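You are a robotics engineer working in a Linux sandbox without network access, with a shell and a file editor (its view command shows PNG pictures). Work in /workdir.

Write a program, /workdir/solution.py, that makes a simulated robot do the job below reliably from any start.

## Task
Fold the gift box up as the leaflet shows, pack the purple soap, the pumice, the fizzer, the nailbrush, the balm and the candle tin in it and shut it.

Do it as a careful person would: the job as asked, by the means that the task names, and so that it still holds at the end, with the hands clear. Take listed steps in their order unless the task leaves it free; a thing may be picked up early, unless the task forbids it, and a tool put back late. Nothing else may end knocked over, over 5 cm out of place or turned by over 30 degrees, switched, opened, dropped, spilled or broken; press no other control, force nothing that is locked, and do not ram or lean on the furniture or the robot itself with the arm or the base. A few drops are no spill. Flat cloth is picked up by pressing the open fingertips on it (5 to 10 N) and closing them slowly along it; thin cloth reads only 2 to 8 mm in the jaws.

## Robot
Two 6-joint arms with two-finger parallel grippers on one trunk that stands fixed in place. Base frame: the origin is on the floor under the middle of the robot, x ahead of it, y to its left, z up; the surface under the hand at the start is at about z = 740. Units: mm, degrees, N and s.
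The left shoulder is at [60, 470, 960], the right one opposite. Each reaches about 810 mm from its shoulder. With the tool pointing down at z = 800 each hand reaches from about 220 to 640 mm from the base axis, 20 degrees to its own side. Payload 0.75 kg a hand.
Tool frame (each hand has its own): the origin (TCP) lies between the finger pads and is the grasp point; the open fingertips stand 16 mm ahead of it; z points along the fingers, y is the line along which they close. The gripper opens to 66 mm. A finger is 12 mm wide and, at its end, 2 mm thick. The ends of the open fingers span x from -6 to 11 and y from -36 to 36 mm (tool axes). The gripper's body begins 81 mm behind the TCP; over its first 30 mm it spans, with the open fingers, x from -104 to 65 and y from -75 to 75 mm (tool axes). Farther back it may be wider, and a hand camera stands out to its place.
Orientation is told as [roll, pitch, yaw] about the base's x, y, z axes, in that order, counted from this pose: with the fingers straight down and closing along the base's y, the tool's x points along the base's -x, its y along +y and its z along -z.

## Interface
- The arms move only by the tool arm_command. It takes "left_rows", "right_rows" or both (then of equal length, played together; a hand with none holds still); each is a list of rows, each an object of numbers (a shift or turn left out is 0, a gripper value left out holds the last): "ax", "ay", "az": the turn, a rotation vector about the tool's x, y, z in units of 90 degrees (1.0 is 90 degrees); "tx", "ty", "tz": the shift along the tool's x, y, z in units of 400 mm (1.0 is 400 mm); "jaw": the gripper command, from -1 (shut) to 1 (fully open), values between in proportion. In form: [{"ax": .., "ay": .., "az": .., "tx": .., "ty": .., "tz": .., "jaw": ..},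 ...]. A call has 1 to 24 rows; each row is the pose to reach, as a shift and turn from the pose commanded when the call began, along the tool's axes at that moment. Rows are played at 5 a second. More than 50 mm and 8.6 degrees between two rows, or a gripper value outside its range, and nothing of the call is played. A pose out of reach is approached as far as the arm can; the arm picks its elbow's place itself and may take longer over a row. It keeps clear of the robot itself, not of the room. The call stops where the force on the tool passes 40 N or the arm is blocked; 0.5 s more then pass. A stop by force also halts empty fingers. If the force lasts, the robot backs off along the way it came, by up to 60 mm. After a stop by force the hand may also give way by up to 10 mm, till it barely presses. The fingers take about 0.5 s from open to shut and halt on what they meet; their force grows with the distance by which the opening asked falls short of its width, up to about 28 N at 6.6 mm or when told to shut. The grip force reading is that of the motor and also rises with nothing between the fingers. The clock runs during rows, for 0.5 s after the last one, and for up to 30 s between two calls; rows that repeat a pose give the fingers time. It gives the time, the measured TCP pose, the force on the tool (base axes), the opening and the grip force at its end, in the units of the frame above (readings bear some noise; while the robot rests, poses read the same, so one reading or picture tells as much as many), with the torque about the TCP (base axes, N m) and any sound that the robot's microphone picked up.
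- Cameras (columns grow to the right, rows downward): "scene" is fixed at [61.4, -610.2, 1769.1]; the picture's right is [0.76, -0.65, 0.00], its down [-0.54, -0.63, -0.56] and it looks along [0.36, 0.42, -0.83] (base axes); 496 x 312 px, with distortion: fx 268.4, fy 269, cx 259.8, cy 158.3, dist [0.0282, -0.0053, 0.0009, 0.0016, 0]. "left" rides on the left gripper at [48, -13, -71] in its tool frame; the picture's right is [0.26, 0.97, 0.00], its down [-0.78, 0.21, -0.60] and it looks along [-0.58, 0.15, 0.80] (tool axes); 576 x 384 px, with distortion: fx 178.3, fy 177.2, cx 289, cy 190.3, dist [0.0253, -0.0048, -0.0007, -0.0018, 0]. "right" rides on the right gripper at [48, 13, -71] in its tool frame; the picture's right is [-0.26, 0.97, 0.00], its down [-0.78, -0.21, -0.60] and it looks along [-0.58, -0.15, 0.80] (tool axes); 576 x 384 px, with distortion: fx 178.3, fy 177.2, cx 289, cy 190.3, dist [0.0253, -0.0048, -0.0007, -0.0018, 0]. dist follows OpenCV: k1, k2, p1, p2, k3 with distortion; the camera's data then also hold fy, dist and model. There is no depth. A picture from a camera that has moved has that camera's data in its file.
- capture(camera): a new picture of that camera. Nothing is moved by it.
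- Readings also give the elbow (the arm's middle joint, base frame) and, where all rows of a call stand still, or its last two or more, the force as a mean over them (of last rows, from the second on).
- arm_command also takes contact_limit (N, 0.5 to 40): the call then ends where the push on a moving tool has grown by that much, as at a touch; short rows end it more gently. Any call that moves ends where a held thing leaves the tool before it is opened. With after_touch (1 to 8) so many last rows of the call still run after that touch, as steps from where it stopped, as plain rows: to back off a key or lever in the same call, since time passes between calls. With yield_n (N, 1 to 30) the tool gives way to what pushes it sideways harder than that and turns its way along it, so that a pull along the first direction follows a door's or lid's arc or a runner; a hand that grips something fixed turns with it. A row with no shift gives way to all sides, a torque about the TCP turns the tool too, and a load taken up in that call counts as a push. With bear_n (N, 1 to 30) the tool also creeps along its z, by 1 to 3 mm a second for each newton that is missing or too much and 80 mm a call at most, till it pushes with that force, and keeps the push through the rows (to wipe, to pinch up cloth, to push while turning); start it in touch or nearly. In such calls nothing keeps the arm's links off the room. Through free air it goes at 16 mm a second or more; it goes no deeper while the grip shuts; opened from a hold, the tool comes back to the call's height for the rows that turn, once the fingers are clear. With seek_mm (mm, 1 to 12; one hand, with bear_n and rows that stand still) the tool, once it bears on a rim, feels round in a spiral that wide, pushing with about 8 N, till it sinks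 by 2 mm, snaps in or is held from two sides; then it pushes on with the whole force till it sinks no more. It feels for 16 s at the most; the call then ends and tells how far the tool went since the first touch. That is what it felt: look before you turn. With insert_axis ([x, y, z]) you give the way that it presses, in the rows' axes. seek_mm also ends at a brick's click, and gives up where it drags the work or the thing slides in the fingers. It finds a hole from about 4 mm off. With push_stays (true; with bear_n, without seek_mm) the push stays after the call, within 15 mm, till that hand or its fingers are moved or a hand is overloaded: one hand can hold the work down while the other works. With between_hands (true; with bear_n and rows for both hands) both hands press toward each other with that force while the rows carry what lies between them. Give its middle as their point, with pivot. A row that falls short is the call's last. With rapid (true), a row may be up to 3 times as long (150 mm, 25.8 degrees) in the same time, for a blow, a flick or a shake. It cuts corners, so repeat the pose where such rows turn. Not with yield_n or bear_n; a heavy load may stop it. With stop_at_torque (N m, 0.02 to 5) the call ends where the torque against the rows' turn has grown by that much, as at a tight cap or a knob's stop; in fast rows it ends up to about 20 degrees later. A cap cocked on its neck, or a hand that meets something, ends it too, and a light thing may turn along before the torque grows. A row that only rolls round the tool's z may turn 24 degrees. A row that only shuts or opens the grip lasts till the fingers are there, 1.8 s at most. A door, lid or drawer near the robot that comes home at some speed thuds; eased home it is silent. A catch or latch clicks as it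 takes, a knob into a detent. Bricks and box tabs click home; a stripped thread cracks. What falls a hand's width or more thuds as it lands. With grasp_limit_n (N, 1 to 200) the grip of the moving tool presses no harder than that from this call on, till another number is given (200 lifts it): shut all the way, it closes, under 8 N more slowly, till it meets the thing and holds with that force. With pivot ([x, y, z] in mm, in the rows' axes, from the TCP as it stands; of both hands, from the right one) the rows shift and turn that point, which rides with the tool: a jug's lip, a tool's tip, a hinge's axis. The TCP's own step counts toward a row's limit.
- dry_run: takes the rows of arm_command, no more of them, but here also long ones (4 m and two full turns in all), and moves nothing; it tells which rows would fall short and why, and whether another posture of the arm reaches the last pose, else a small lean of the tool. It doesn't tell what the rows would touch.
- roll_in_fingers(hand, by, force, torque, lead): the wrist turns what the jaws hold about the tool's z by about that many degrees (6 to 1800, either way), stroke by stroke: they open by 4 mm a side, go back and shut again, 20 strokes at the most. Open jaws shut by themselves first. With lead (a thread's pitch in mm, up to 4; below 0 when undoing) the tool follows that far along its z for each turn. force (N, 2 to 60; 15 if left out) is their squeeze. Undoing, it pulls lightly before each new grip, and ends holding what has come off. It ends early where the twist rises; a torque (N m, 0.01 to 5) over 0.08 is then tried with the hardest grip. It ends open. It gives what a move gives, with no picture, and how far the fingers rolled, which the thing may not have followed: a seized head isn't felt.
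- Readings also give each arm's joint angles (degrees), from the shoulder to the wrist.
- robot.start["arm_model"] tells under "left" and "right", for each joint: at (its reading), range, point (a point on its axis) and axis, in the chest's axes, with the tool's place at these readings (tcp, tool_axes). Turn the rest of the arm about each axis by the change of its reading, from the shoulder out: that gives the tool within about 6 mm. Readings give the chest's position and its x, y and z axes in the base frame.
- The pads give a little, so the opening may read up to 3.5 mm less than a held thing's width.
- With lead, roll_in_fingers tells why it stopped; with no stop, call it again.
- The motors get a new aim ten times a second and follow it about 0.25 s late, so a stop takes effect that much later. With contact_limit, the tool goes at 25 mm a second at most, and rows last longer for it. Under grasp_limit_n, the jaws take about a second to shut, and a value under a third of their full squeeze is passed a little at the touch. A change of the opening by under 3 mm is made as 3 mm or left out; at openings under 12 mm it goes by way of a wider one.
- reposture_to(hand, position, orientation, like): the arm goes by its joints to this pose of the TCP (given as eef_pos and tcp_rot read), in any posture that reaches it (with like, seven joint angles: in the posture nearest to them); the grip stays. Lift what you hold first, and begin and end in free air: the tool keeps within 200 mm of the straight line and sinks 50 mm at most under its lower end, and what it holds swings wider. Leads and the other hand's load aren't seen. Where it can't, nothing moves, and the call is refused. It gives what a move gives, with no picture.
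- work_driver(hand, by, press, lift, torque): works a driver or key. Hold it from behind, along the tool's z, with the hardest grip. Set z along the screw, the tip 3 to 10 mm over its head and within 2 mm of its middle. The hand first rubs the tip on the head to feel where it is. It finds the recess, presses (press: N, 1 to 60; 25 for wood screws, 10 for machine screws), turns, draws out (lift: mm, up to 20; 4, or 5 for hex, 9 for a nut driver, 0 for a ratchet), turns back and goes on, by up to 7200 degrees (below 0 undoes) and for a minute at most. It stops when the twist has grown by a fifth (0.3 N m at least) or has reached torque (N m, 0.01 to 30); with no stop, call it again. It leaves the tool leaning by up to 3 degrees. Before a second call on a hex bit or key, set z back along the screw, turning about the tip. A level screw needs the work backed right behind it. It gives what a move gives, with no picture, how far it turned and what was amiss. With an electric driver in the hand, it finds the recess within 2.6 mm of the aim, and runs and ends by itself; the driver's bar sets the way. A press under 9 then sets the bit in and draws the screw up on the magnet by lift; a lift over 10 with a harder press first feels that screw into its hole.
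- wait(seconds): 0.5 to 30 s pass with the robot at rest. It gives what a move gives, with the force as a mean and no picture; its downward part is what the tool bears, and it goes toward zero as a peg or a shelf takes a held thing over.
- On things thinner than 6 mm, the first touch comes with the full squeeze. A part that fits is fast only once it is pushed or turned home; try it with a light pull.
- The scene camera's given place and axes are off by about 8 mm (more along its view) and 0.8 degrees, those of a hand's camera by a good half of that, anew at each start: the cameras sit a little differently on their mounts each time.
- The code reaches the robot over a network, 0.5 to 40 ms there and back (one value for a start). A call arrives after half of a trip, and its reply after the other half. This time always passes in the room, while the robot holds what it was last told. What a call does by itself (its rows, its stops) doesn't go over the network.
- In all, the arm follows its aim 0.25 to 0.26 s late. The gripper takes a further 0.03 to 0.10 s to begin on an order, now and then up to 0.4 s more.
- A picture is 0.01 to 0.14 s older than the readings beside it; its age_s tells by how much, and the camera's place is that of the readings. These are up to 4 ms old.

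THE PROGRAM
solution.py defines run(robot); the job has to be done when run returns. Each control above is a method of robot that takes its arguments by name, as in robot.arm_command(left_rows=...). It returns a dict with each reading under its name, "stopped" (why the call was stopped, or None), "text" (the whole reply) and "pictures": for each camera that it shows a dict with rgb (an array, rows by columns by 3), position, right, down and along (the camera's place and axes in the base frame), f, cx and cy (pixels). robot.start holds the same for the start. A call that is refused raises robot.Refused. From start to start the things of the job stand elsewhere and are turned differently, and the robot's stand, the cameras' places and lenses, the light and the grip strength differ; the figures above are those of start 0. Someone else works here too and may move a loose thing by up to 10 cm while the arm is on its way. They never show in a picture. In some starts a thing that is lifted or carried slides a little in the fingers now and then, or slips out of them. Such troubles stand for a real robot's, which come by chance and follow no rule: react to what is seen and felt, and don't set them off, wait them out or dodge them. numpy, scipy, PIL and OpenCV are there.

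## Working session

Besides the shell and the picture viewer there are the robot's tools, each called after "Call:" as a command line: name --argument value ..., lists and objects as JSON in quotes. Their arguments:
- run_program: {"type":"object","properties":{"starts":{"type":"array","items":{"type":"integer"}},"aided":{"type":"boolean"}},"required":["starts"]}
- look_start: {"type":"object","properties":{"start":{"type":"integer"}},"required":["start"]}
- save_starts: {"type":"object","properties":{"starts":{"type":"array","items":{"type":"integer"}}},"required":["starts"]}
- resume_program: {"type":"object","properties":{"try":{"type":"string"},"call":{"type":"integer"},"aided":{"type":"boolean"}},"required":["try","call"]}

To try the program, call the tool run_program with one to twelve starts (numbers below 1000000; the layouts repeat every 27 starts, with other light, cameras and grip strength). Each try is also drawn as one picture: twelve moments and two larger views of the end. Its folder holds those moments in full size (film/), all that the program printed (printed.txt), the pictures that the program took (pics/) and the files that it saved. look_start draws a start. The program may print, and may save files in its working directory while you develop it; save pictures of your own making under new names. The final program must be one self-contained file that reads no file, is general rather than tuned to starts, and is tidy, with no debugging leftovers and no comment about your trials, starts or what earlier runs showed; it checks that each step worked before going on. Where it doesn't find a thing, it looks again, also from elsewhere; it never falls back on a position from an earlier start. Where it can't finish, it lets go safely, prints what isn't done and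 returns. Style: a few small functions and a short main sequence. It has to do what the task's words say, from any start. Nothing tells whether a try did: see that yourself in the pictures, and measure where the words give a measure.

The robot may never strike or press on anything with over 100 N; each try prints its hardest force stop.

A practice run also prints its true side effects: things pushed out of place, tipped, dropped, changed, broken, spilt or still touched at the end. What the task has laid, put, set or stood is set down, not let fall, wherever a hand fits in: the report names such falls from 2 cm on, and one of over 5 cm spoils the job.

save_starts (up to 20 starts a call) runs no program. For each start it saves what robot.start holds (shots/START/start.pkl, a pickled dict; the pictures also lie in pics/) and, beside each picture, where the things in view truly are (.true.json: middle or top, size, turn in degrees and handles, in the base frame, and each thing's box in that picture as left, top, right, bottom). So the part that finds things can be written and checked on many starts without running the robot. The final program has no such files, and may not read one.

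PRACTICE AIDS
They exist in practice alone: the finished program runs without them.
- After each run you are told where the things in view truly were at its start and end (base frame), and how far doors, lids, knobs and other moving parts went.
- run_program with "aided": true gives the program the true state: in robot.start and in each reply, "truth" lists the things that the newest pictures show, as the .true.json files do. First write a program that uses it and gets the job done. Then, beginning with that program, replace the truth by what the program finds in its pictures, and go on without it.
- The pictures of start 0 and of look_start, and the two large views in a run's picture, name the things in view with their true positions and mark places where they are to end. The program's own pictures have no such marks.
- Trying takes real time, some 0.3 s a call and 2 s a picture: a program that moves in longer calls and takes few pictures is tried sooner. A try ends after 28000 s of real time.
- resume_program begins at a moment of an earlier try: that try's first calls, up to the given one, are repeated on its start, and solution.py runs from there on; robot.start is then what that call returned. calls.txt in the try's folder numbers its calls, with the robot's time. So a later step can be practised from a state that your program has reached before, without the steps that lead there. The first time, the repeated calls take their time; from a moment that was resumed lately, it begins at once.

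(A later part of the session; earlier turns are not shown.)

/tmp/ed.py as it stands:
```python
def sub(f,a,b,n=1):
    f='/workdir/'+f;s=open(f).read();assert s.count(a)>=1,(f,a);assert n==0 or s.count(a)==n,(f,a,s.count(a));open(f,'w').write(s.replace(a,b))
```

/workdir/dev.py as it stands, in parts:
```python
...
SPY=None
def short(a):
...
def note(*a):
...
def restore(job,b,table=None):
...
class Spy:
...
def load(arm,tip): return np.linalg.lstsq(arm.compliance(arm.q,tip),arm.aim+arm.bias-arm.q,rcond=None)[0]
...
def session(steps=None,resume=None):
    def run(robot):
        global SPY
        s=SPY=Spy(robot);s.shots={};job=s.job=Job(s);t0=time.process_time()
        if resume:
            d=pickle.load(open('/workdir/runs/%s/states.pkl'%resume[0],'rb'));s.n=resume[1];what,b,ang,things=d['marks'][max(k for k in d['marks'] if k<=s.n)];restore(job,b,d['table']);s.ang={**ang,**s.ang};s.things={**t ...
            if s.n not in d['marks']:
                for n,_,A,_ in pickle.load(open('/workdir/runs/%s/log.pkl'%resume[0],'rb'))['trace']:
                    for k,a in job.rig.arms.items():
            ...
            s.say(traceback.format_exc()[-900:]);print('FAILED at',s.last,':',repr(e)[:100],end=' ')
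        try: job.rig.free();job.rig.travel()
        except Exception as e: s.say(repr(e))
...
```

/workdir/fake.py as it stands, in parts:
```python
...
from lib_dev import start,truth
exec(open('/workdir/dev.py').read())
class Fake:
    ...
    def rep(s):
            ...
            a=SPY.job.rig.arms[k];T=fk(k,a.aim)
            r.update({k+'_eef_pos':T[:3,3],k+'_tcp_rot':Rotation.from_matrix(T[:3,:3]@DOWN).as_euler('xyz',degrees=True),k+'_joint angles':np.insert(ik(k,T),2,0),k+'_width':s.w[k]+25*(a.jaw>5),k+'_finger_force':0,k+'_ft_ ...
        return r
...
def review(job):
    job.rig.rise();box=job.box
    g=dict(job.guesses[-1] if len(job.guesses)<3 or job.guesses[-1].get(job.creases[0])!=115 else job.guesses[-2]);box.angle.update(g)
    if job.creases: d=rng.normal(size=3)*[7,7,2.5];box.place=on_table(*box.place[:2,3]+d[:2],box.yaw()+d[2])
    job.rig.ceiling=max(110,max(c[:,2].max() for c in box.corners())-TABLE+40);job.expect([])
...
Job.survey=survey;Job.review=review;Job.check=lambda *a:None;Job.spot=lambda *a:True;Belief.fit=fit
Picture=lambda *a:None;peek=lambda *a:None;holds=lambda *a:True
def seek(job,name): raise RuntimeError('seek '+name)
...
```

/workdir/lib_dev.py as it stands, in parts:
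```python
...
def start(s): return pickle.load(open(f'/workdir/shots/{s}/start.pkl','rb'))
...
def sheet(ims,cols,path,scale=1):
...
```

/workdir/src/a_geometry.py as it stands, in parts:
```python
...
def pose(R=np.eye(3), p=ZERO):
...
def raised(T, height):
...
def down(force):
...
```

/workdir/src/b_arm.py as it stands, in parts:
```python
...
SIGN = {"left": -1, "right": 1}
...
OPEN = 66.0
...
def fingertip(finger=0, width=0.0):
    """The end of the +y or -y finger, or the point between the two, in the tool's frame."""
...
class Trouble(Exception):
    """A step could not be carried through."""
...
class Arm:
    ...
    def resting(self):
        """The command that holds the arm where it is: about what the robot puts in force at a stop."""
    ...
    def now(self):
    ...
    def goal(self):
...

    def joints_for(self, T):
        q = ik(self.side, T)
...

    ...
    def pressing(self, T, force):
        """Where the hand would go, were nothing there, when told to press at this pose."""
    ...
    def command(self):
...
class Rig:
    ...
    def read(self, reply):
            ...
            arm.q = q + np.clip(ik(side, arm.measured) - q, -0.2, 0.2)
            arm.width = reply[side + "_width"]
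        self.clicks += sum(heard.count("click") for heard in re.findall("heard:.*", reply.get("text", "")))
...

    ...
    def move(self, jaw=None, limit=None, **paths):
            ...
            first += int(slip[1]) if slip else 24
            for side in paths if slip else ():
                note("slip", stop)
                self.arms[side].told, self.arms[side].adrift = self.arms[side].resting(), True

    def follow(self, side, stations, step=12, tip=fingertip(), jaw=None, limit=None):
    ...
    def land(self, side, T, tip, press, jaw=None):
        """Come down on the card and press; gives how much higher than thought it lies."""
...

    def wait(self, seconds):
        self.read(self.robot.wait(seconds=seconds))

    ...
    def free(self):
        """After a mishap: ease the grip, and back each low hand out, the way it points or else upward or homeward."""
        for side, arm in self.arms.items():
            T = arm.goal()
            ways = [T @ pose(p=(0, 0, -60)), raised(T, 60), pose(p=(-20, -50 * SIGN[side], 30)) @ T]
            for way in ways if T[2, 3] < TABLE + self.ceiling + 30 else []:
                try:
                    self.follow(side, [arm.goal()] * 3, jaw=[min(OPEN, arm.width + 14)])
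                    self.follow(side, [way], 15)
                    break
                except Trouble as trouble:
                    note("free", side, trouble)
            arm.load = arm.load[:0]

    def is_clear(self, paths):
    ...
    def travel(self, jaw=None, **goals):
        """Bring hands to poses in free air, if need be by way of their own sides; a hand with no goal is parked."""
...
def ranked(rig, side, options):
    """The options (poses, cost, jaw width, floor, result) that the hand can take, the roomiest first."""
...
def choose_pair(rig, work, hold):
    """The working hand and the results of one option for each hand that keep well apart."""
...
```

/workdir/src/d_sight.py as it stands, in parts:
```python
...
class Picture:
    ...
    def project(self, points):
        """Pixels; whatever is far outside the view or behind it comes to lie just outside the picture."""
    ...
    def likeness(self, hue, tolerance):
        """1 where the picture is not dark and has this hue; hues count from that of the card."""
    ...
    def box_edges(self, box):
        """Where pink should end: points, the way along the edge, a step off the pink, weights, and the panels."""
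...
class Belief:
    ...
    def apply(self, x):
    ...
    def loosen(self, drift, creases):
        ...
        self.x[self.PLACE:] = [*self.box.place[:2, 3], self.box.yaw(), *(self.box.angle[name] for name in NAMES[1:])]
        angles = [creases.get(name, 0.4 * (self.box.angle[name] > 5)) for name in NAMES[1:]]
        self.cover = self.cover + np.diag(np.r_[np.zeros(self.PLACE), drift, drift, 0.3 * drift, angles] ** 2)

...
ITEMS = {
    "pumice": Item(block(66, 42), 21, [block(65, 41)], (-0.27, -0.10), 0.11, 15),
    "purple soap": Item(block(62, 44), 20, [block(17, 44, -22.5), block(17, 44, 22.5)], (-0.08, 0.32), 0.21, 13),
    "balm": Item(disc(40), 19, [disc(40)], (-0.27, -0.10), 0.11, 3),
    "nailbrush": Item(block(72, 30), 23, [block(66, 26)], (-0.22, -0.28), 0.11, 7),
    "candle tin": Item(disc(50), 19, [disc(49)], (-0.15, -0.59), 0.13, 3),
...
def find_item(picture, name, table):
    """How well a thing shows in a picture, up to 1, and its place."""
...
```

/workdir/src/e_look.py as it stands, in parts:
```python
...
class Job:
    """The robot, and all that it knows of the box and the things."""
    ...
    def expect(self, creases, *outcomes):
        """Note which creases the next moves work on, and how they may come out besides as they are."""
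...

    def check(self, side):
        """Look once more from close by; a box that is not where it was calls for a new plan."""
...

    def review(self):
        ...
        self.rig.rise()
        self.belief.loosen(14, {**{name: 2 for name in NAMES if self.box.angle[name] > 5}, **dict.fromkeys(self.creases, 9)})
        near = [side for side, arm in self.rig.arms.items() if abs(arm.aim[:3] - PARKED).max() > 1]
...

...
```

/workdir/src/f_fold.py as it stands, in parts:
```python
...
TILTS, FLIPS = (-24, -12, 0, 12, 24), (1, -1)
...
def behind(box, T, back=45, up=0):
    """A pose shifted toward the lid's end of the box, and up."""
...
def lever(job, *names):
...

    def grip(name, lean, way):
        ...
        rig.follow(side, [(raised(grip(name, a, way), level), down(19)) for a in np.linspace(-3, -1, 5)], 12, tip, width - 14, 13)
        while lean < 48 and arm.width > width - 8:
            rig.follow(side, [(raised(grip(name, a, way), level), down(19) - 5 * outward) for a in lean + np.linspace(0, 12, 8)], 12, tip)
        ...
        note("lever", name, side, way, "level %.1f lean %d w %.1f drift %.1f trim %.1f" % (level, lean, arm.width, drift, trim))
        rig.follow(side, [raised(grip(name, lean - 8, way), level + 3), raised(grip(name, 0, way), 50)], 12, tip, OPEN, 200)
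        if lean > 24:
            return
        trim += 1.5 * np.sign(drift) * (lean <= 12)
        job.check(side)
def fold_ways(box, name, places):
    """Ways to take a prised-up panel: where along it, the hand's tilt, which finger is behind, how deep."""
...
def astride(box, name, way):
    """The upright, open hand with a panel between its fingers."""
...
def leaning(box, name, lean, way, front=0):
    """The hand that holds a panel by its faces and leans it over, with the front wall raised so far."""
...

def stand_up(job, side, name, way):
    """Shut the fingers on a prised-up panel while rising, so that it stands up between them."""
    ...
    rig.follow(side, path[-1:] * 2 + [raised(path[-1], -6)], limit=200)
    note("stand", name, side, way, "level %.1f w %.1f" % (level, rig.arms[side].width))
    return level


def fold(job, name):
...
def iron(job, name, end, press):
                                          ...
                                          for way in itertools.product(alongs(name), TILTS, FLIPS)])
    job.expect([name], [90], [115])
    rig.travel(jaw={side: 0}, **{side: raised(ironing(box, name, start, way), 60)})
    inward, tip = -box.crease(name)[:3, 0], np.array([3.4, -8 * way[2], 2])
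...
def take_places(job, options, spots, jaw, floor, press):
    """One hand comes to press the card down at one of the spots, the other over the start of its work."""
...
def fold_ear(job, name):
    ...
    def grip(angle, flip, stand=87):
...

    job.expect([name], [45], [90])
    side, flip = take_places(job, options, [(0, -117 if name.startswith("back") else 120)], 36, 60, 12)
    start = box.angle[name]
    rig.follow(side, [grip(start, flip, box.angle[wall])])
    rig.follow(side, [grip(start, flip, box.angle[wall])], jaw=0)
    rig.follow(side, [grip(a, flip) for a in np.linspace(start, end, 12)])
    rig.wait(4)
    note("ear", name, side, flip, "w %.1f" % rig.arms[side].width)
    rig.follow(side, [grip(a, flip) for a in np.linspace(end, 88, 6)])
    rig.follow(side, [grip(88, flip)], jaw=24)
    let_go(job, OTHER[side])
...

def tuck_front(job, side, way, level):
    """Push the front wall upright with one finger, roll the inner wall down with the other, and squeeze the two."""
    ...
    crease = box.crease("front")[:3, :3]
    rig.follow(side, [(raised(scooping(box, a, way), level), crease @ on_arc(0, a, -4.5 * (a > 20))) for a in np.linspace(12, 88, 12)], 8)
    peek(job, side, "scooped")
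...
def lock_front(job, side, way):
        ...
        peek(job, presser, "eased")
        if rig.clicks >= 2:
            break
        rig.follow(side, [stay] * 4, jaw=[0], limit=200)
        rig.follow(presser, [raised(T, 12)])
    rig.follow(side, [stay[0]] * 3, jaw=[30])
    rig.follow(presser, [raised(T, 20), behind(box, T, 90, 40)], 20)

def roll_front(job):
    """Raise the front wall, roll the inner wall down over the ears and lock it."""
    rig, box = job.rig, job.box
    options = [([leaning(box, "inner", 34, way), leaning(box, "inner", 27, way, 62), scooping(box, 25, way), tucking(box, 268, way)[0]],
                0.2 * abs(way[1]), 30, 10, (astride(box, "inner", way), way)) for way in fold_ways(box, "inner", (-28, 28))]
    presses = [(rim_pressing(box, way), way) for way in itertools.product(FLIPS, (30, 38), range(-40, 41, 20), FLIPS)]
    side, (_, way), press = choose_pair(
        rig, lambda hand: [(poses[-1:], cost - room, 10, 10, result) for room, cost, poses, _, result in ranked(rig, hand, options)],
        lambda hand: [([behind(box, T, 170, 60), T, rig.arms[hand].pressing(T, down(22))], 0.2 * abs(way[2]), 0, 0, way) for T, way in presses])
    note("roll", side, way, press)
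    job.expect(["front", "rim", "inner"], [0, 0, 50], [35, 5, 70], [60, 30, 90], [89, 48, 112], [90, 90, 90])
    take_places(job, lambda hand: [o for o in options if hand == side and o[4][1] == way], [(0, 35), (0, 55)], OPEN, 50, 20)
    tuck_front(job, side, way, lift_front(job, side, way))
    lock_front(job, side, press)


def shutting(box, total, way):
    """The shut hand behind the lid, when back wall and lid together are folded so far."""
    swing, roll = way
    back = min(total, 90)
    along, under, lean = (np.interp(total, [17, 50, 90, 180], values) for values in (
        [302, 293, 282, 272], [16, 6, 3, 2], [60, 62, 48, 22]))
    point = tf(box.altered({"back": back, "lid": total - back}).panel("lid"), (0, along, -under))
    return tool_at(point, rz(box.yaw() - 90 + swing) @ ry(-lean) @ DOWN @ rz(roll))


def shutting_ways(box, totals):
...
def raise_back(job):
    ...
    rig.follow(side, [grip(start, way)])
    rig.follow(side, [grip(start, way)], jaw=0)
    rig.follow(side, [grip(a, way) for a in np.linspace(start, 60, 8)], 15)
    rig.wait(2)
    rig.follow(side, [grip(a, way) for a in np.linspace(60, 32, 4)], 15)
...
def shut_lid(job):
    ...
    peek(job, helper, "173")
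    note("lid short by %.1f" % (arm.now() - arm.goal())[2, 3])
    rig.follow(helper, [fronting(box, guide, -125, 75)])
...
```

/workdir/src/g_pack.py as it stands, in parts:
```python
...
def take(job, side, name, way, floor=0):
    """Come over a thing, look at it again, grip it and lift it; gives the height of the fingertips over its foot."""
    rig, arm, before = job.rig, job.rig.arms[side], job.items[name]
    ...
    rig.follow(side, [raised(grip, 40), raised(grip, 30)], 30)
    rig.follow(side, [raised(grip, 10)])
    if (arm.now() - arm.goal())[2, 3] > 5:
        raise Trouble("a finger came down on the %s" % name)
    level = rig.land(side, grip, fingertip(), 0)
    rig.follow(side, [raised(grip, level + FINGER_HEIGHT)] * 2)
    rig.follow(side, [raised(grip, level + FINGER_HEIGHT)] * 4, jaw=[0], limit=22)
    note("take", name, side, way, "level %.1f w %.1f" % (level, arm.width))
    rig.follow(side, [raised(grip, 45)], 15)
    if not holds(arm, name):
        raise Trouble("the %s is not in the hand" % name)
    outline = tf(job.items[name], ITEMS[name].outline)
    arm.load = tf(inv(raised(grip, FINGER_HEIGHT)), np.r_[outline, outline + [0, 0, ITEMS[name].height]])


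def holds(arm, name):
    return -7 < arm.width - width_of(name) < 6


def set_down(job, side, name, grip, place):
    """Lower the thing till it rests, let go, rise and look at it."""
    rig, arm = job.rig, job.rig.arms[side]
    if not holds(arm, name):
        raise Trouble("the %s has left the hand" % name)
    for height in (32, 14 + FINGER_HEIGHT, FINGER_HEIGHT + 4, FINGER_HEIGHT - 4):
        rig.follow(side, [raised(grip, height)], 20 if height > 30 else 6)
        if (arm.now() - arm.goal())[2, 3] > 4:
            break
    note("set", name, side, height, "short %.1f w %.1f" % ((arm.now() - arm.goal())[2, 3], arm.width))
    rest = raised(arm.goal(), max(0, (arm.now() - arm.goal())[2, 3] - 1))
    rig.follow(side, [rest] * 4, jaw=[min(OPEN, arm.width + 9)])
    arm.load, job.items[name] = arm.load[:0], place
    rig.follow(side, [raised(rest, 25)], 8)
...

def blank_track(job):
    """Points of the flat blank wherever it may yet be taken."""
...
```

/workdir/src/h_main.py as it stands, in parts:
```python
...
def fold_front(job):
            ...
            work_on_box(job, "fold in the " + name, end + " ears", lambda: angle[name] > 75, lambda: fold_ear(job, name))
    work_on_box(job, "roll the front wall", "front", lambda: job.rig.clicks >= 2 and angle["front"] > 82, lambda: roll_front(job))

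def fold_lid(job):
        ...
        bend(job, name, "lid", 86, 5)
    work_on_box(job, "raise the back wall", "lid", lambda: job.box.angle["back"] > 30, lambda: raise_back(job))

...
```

```bash
cd /workdir; python3 - <<'E'
exec(open('/tmp/ed.py').read())
sub('dev.py',"s=SPY=Spy(robot);s.shots={};job","s=SPY=Spy(robot);s.shots={}\n        if resume: s.start=dict(s.start,pictures=pickle.load(open('/workdir/shots/0/start.pkl','rb'))['pictures'])\n        job")
sub('dev.py',"        try: job.rig.free();job.rig.travel()","        try: steps or job.rig.free();steps or job.rig.travel()")
E
```

```text
(no output)
```

Call:
resume_program --try "070_start9" --call 160 --aided true

```text
start 9: the program ran to its end; ended at 243 s after 13 calls; force stops 0; side effects: none; picture: runs/072_start9/film.png
truly, at the start (base frame, mm): gift box middle [394.0, 148.0, 741.0], turned 150.0 degrees; purple soap middle [615.0, 486.0, 750.0], turned -102.0 degrees; gift box inside top [393.0, 146.0, 743.0], turned 150.0 degrees; pumice middle [519.0, 473.0, 750.0], turned -13.0 degrees; fizzer middle [464.0, -285.0, 749.0], turned 152.0 degrees; nailbrush middle [241.0, -308.0, 751.0], turned -153.0 degrees; balm middle [713.0, 289.0, 749.0], turned -41.0 degrees; candle tin middle [337.0, -308.0, 749.0], turned -41.0 degrees; gift box lid middle [281.0, -52.0, 741.0], turned to 0.0 degrees (shut 90.0, open 0.0); gift box left lid wing middle [368.0, -105.0, 741.0], turned to 0.0 degrees (shut 90.0, open 0.0); gift box lid flap middle [228.0, -145.0, 741.0], turned to 0.0 degrees (shut 90.0, open 0.0); gift box right front ear middle [354.0, 305.0, 741.0], turned to -0.0 degrees (shut 90.0, open 0.0); gift box right lid wing middle [190.0, -4.0, 741.0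], turned to 0.0 degrees (shut 90.0, open 0.0); gift box right side middle [296.0, 203.0, 741.0], turned to 0.0 degrees (shut 90.0, open 0.0); gift box back wall middle [336.0, 46.0, 741.0], turned to -0.0 degrees (shut 90.0, open 0.0); gift box front wall middle [451.0, 250.0, 741.0], turned to -0.0 degrees (shut 90.0, open 0.0)
truly, at the end (base frame, mm): gift box middle [401.0, 66.0, 741.0], turned -177.0 degrees; purple soap middle [615.0, 486.0, 750.0], turned -102.0 degrees; gift box inside top [401.0, 64.0, 743.0], turned -177.0 degrees; pumice middle [519.0, 473.0, 750.0], turned -13.0 degrees; fizzer middle [468.0, -487.0, 749.0], turned 125.0 degrees; nailbrush middle [289.0, -489.0, 751.0], turned 163.0 degrees; balm middle [394.0, 516.0, 749.0], turned -17.0 degrees; candle tin middle [608.0, -487.0, 749.0], turned -73.0 degrees; gift box left front ear middle [506.0, 189.0, 744.0], turned to 0.1 degrees (shut 90.0, open 0.0); gift box left side middle [513.0, 72.0, 744.0], turned to 5.8 degrees (shut 90.0, open 0.0); gift box lid middle [414.0, -163.0, 742.0], turned to -0.0 degrees (shut 90.0, open 0.0); gift box back wall middle [408.0, -51.0, 742.0], turned to 0.0 degrees (shut 90.0, open 0.0); gift box right back ear middle [304.0, -57.0, 761.0], turned to 0.1 degrees (shut 90.0, open 0.0); gift box front wall middle [394.0, 183.0, 742.0], turned to 0.5 degrees (shut 90.0, open 0.0); gift box right lid wing middle [312.0, -172.0, 742.0], turned to 0.2 degrees (shut 90.0, open 0.0); gift box wall top middle [393.0, 212.0, 742.0], turned to -0.0 degrees (shut 90.0, open 0.0)
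truly, parts that move: gift box lid turns from 90 (shut) to 0 (open) degrees: 0 at the start, -0.9 to 0 on the way, -0 at the end; gift box left lid wing turns from 90 (shut) to 0 (open) degrees: 0 at the start, 0 to 0.7 on the way, 0.7 at the end; gift box lid flap turns from 90 (shut) to 0 (open) degrees: 0 at the start, 0 to 0 on the way, 0 at the end; gift box right front ear turns from 90 (shut) to 0 (open) degrees: -0 at the start, -0.2 to -0 on the way, -0.2 at the end; gift box right lid wing turns from 90 (shut) to 0 (open) degrees: 0 at the start, 0 to 0.2 on the way, 0.2 at the end; gift box right side turns from 90 (shut) to 0 (open) degrees: 0 at the start, 0 to 0 on the way, 0 at the end; gift box back wall turns from 90 (shut) to 0 (open) degrees: -0 at the start, -1.9 to -0 on the way, 0 at the end; gift box front wall turns from 90 (shut) to 0 (open) degrees: -0 at the start, -0 to 0.9 on the way, 0.5 at the end
DONE t=242 cpu=0
```

```bash
cd /workdir; cut -c1-150 runs/072_start9/log.txt; python3 vw.py 072.9:1,2,3,4,5,6 3 0.75
```

```text
 163  236 peek a #1 (402,74,-179) s-=6 | right p[  9. 187.  90.] e[ 3.8  3.5 -0.2] L[-5.5 -5.6 -6.5] w66.1
 165  238 peek b #2 (399,70,-178) tilt1 back=-2 s-=6 | right p[  9. 183.  89.] e[ 3.8  3.2 -0.7] L[-4.9 -4.7 -5.6] w66.1
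 167  239 peek c #3 (399,68,-177) tilt1 back=-2 s-=6 | right p[ 12. 181.  89.] e[ 4.   3.2 -1. ] L[-4.6 -4.3 -5.3] w66.1
 169  240 peek c #4 (401,66,-177) s-=6 | right p[ 14. 179.  89.] e[ 4.2  3.4 -1.2] L[-4.5 -4.2 -5.1] w66.1
 171  241 peek c #5 (401,66,-177) s-=6 | right p[ 15. 179.  88.] e[ 4.4  3.5 -1.6] L[-5.2 -4.8 -5.1] w66.1
 173  242 peek d #6 (401,66,-177) s-=6 | right p[ 16. 180. 147.] e[ 5.4  3.8 -1.3] L[-8.5 -7.9 -6.2] w66.1
```

View /workdir/v/a.png

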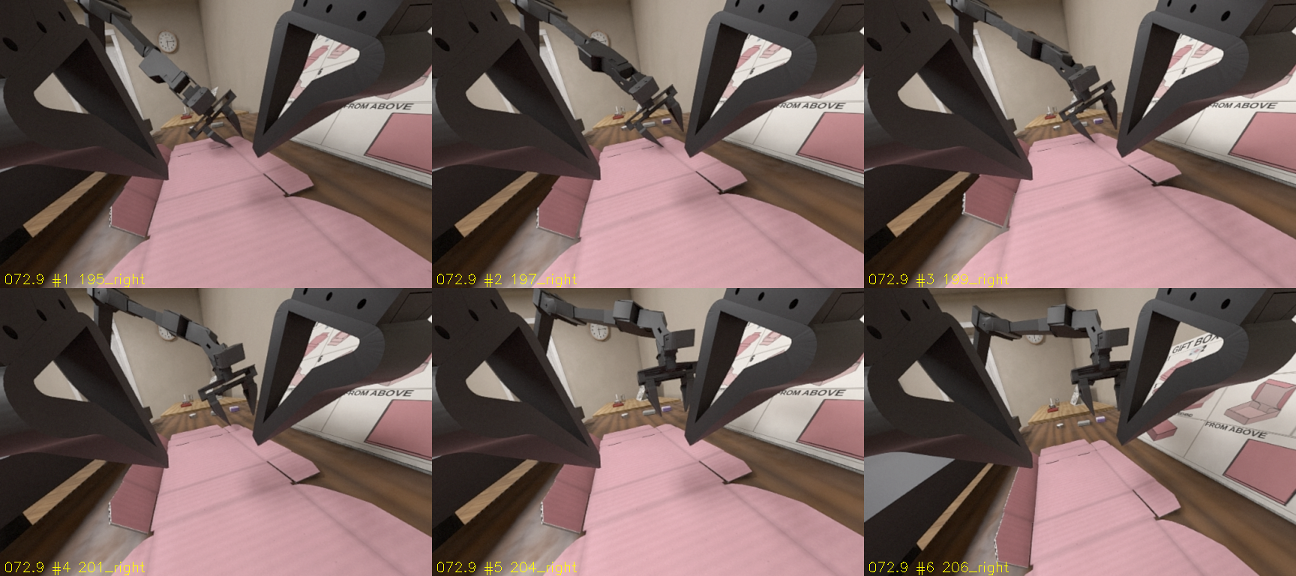

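```bash
cd /workdir; python3 - <<'E'
exec(open('/tmp/ed.py').read())
# arm
sub('src/b_arm.py','''            arm.width = reply[side + "_width"]''','''            arm.width, arm.squeeze = reply[side + "_width"], reply[side + "_finger_force"]''')
sub('src/b_arm.py','''            for side in paths if slip else ():
                note("slip", stop)
                self.arms[side].told, self.arms[side].adrift = self.arms[side].resting(), True
''','''            for side, arm in self.arms.items() if slip else ():
                note("slip", side)
                arm.told, arm.adrift, count = arm.resting(), True, max(count, first + 1)
                orders.setdefault(side, [arm.command()])
''')
sub('src/b_arm.py','''        """After a mishap: ease the grip, and back each low hand out, the way it points or else upward or homeward."""
        for side, arm in self.arms.items():
            T = arm.goal()
            ways = [T @ pose(p=(0, 0, -60)), raised(T, 60), pose(p=(-20, -50 * SIGN[side], 30)) @ T]
            for way in ways if T[2, 3] < TABLE + self.ceiling + 30 else []:
                try:
                    self.follow(side, [arm.goal()] * 3, jaw=[min(OPEN, arm.width + 14)])
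                    self.follow(side, [way], 15)
                    break
                except Trouble as trouble:
                    note("free", side, trouble)
            arm.load = arm.load[:0]
''','''        """After a mishap: put down what is carried, open up, and back each low hand out, the way it points or otherwise."""
        for side, arm in sorted(self.arms.items(), key=lambda item: -item[1].width):
            ways = [lambda T: T @ pose(p=(0, 0, -60)), lambda T: raised(T, 60), lambda T: pose(p=(-20, -50 * SIGN[side], 30)) @ T]
            for way in ways if arm.goal()[2, 3] < TABLE + self.ceiling + 30 or len(arm.load) else []:
                try:
                    if len(arm.load):
                        self.put_down(side)
                    else:
                        self.follow(side, [raised(arm.goal(), 3)] * 4, jaw=[OPEN if arm.width > 1 else 0])
                    self.follow(side, [way(arm.goal())], 15)
                    break
                except Trouble as trouble:
                    note("free", side, trouble)
''')
sub('src/b_arm.py','''    def wait(self, seconds):''','''    def put_down(self, side):
        """Lower what the hand carries till it rests on something, and let go of it."""
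        arm = self.arms[side]
        height, T, arm.load = tf(arm.goal(), arm.load)[:, 2].min() - TABLE, arm.goal(), arm.load[:0]
        for left in np.r_[np.arange(height - 12, 6, -9), 3, -4]:
            self.follow(side, [raised(T, left - height)], 6)
            if arm.lag() > 4:
                break
        note("set", side, left, "short %.1f w %.1f" % (arm.lag(), arm.width))
        rest = raised(arm.goal(), max(0, arm.lag() - 1))
        self.follow(side, [rest] * 4, jaw=[min(OPEN, arm.width + 9)])
        self.follow(side, [raised(rest, 25)], 8)

    def wait(self, seconds):''')
sub('src/b_arm.py','''    def joints_for(self, T):''','''    def lag(self):
        """How far the hand stays above its goal: a few mm mean that it rests on something."""
        return (self.now() - self.goal())[2, 3]

    def joints_for(self, T):''')
# pack
s=open('src/g_pack.py').read();a=s.index('    rig.follow(side, [raised(grip, 10)])');b=s.index('def blank_track')
s=s[:a]+'''    rig.follow(side, [raised(grip, 10)])
    if arm.lag() > 5:
        raise Trouble("a finger came down on the %s" % name)
    level = rig.land(side, grip, fingertip(), 0)
    rig.follow(side, [raised(grip, level + FINGER_HEIGHT)] * 2)
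    rig.follow(side, [raised(grip, level + FINGER_HEIGHT)] * 4, jaw=[0], limit=22)
    note("take", name, side, way, "level %.1f w %.1f" % (level, arm.width))
    must_hold(arm, name)
    outline = tf(job.items[name], ITEMS[name].outline) + [0, 0, floor]
    arm.load = tf(inv(raised(grip, FINGER_HEIGHT)), np.r_[outline, outline + [0, 0, ITEMS[name].height]])
    rig.follow(side, [raised(grip, 45)], 15)
    must_hold(arm, name)


def must_hold(arm, name):
    if arm.width < 10:
        arm.load = arm.load[:0]
    if not -12 < arm.width - width_of(name) < 8:
        raise Trouble("the %s is not held well" % name)


def set_down(job, side, name, grip, place):
    """Lower the thing into its place and let go."""
    must_hold(job.rig.arms[side], name)
    job.rig.follow(side, [raised(grip, 36)], 20)
    job.rig.put_down(side)
    job.items[name] = place
    job.rig.follow(side, [raised(grip, 105)], 30)


'''+s[b:]
open('src/g_pack.py','w').write(s)
sub('src/g_pack.py','''lift it; gives the height of the fingertips over its foot."""''','''lift it."""''')
# fold
sub('src/f_fold.py','''        while lean < 48 and arm.width > width - 8:''','''        while lean < 48 and arm.width > width - 8 and arm.squeeze > 4:''')
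sub('src/f_fold.py','''        rig.follow(side, [raised(grip(name, lean - 8, way), level + 3), raised(grip(name, 0, way), 50)], 12, tip, OPEN, 200)
        if lean > 24:
            return
''','''        bent = lean > 36 or (lean > 24 and arm.squeeze > 4)
        rig.follow(side, [raised(grip(name, lean, way), level + 4)], 12, tip)
        rig.follow(side, [raised(grip(name, lean + 2, way), level + h) for h in (10, 16, 24, 32, 40, 48, 55, 55, 55, 55)], 12, tip, OPEN, 200)
        rig.follow(side, [raised(grip(name, 0, way), 60)])
        if bent:
            return job.know({name: 19})
''')
sub('src/f_fold.py','''    job.expect([name], [90], [115])
''','''    ears = [ear for ear in PANELS if PANELS[ear][0] == name]
    job.expect([name] + ears, [88, -15, -15], [90, -33, -33], [112, -40, -40])
''')
sub('src/f_fold.py','''    job.expect([name], [45], [90])
    side, flip = take_places(job, options, [(0, -117 if name.startswith("back") else 120)], 36, 60, 12)
    start = box.angle[name]
    rig.follow(side, [grip(start, flip, box.angle[wall])])
    rig.follow(side, [grip(start, flip, box.angle[wall])], jaw=0)
    rig.follow(side, [grip(a, flip) for a in np.linspace(start, end, 12)])
    rig.wait(4)
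    note("ear", name, side, flip, "w %.1f" % rig.arms[side].width)
    rig.follow(side, [grip(a, flip) for a in np.linspace(end, 88, 6)])
''','''    job.expect([name], [-60], [-30], [0], [40])
    side, flip = take_places(job, options, [(0, -117 if name.startswith("back") else 120)], 60, 60, 12)
    start = box.angle[name]
    rig.follow(side, [grip(start, flip, box.angle[wall])])
    rig.follow(side, [grip(start, flip, box.angle[wall])], jaw=0)
    must_pinch(rig.arms[side], name)
    rig.follow(side, [grip(a, flip) for a in np.linspace(start, end, 12)])
    rig.wait(4)
    note("ear", name, side, flip, start, "w %.1f" % rig.arms[side].width)
    must_pinch(rig.arms[side], name)
    job.know({name: 89})
    rig.follow(side, [grip(a, flip) for a in np.linspace(end, 88, 6)])
''')
sub('src/f_fold.py','''def stand_up(job''','''def must_pinch(arm, name):
    if arm.width < 0.8:
        raise Trouble("the %s is not between the fingers" % name)


def stand_up(job''')
sub('src/f_fold.py','''rig.arms[side].width))
    return level
''','''rig.arms[side].width))
    must_pinch(rig.arms[side], name)
    return level
''')
sub('src/f_fold.py','''    rig.follow(side, [grip(start, way)], jaw=0)
    rig.follow(side, [grip(a, way) for a in np.linspace(start, 60''','''    rig.follow(side, [grip(start, way)], jaw=0)
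    must_pinch(arm, way[0])
    rig.follow(side, [grip(a, way) for a in np.linspace(start, 60''')
sub('src/f_fold.py','def tuck_front(job, side, way, level):','def tuck_front(job, side, way, start, level):')
sub('src/f_fold.py','for a in np.linspace(12, 88, 12)], 8)','for a in np.linspace(start, 88, 12)], 8)')
sub('src/f_fold.py','''        if rig.clicks >= 2:
            break
''','''        if rig.clicks >= 2:
            job.know({"front": 89, "rim": 88, "inner": 92})
            break
''')
sub('src/f_fold.py','[stay[0]] * 3, jaw=[30])','[stay[0]] * 4, jaw=[30 if rig.clicks >= 2 else OPEN])')
s=open('src/f_fold.py').read();a=s.index('def roll_front');b=s.index('def shutting(')
s=s[:a]+'''def roll_front(job):
    """Raise the front wall, unless it stands already, roll the inner wall down over the ears and lock it."""
    rig, box = job.rig, job.box
    flat, start = box.angle["front"] < 18, max(12, box.angle["front"] - 18)

    def poses(way):
        first = ([astride(box, "inner", way), leaning(box, "inner", 34, way), leaning(box, "inner", 27, way, 62)] if flat
                 else [scooping(box, start, way) @ pose(p=(0, 0, -45))])
        return first + [scooping(box, 25, way), tucking(box, 268, way)[0]]

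    options = [(poses(way), 0.2 * abs(way[1]), 30, 10, (poses(way)[0], way)) for way in fold_ways(box, "inner", (-28, 28))]
    presses = [(rim_pressing(box, way), way) for way in itertools.product(FLIPS, (30, 38), range(-40, 41, 20), FLIPS)]
    side, (first, way), press = choose_pair(
        rig, lambda hand: [(path[-1:], cost - room, 10, 10, result) for room, cost, path, _, result in ranked(rig, hand, options)],
        lambda hand: [([behind(box, T, 170, 60), T, rig.arms[hand].pressing(T, down(22))], 0.2 * abs(way[2]), 0, 0, way)
                      for T, way in presses])
    note("roll", side, way, press)
    job.expect(["front", "rim", "inner"], [0, 0, 50], [26, 3, 62], [50, 30, 75], [89, 48, 112])
    take_places(job, lambda hand: [o for o in options if hand == side and o[4][1] == way], [(0, 35), (0, 55)], OPEN, 50, 20)
    if not flat:
        rig.follow(side, [first], 25)
    tuck_front(job, side, way, start, lift_front(job, side, way) if flat else 0)
    lock_front(job, side, press)


'''+s[b:]
s=s.replace('(arm.now() - arm.goal())[2, 3]','arm.lag()')
open('src/f_fold.py','w').write(s)
sub('src/e_look.py','''    def check(self, side):''','''    def know(self, angles):
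        """Note creases whose angles are known from what the fingers felt."""
        self.box.angle.update(angles)
        self.expect([])

    def check(self, side):''')
sub('src/e_look.py','if self.box.angle[name] > 5}','if abs(self.box.angle[name]) > 5}')
sub('src/d_sight.py','0.4 * (self.box.angle[name] > 5)','0.4 * (abs(self.box.angle[name]) > 5)')
sub('src/h_main.py','job.box.angle["back"] > 30','job.box.angle["back"] > 24')
sub('src/h_main.py','lambda: job.rig.clicks >= 2 and angle["front"] > 82','lambda: job.rig.clicks >= 2')
sub('fake.py','holds=lambda *a:True','must_hold=must_pinch=lambda *a:True')
sub('fake.py',"k+'_finger_force':0","k+'_finger_force':10")
sub('fake.py',"    g=dict(job.guesses[-1] if len(job.guesses)<3 or job.guesses[-1].get(job.creases[0])!=115 else job.guesses[-2]);","    g=dict(job.guesses[-1] if len(job.guesses)<3 or job.guesses[-1].get(job.creases[0])!=112 else job.guesses[-2]);")
sub('fake.py',"    if job.creases: d=","    if True: d=")
E
cat > see.py <<'E'
"""offline perception harness"""
exec(open('/workdir/dev.py').read())
from lib_dev import sheet,start
from vw import files_of
class Rep:
    def __init__(s): s.start=start(0)
    def capture(s,camera): return dict(pictures={camera:s.shot})
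class Run:
    def __init__(s,run):
        s.run=run.replace('.','_start');s.L=pickle.load(open('/workdir/runs/%s/log.pkl'%s.run,'rb'));s.S=pickle.load(open('/workdir/runs/%s/states.pkl'%s.run,'rb'));s.F=files_of(s.run);s.r=Rep();s.job=Job(s.r)
    def at(s,i,state=None):
        e=s.L['shots'][i];restore(s.job,e['state'],s.S['table']);s.r.shot=dict(e['shot'],rgb=cv2.imread(s.F[i])[...,::-1].copy());p=Picture(s.job.rig,e['cam'])
        if state: restore(s.job,state)
        s.job.belief.apply(s.job.belief.x) if False else None
        return p
def draw(p,box=None,text='',pts=()):
    im=p.shot['rgb'].copy();im[p.clear<.5]=im[p.clear<.5]//2+np.uint8([0,30,0])
    if box:
        E=p.box_edges(box)
        for q in p.project(E[0]) if len(E[0]) else []: cv2.circle(im,tuple(np.int32(q+.5)),1,(0,255,255),-1)
    for P in pts: cv2.polylines(im,[np.int32(p.project(P))],True,(255,255,0),1)
    im=cv2.rotate(im,cv2.ROTATE_180);cv2.putText(im,text,(5,375),0,.6,(255,255,0),1);return im
E
cat > /tmp/dbg.py <<'E'
exec(open('/workdir/see.py').read())
ims=[]
for run,i,n in (('070.22',29,'pumice'),('070.22',22,'pumice'),('070.21',21,'nailbrush')):
    R=Run(run);p=R.at(i);sc,T=find_item(p,n,R.job.rig.table);print(sc,short(T))
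    im=draw(p,None,run,[tf(T,ITEMS[n].outline+[0,0,21])]);like=cv2.rotate(p.likeness(ITEMS[n].hue,ITEMS[n].tolerance),cv2.ROTATE_180);im[like>.5]=im[like>.5]//2+np.uint8([0,0,120]);ims.append(im)
sheet(ims,3,'/workdir/v/a.png',.8)
E
python3 /tmp/dbg.py
```

```text
0.70184267 (234,245,30)
0.47947964 (660,154,66)
0.5118721 (733,-332,147)
```

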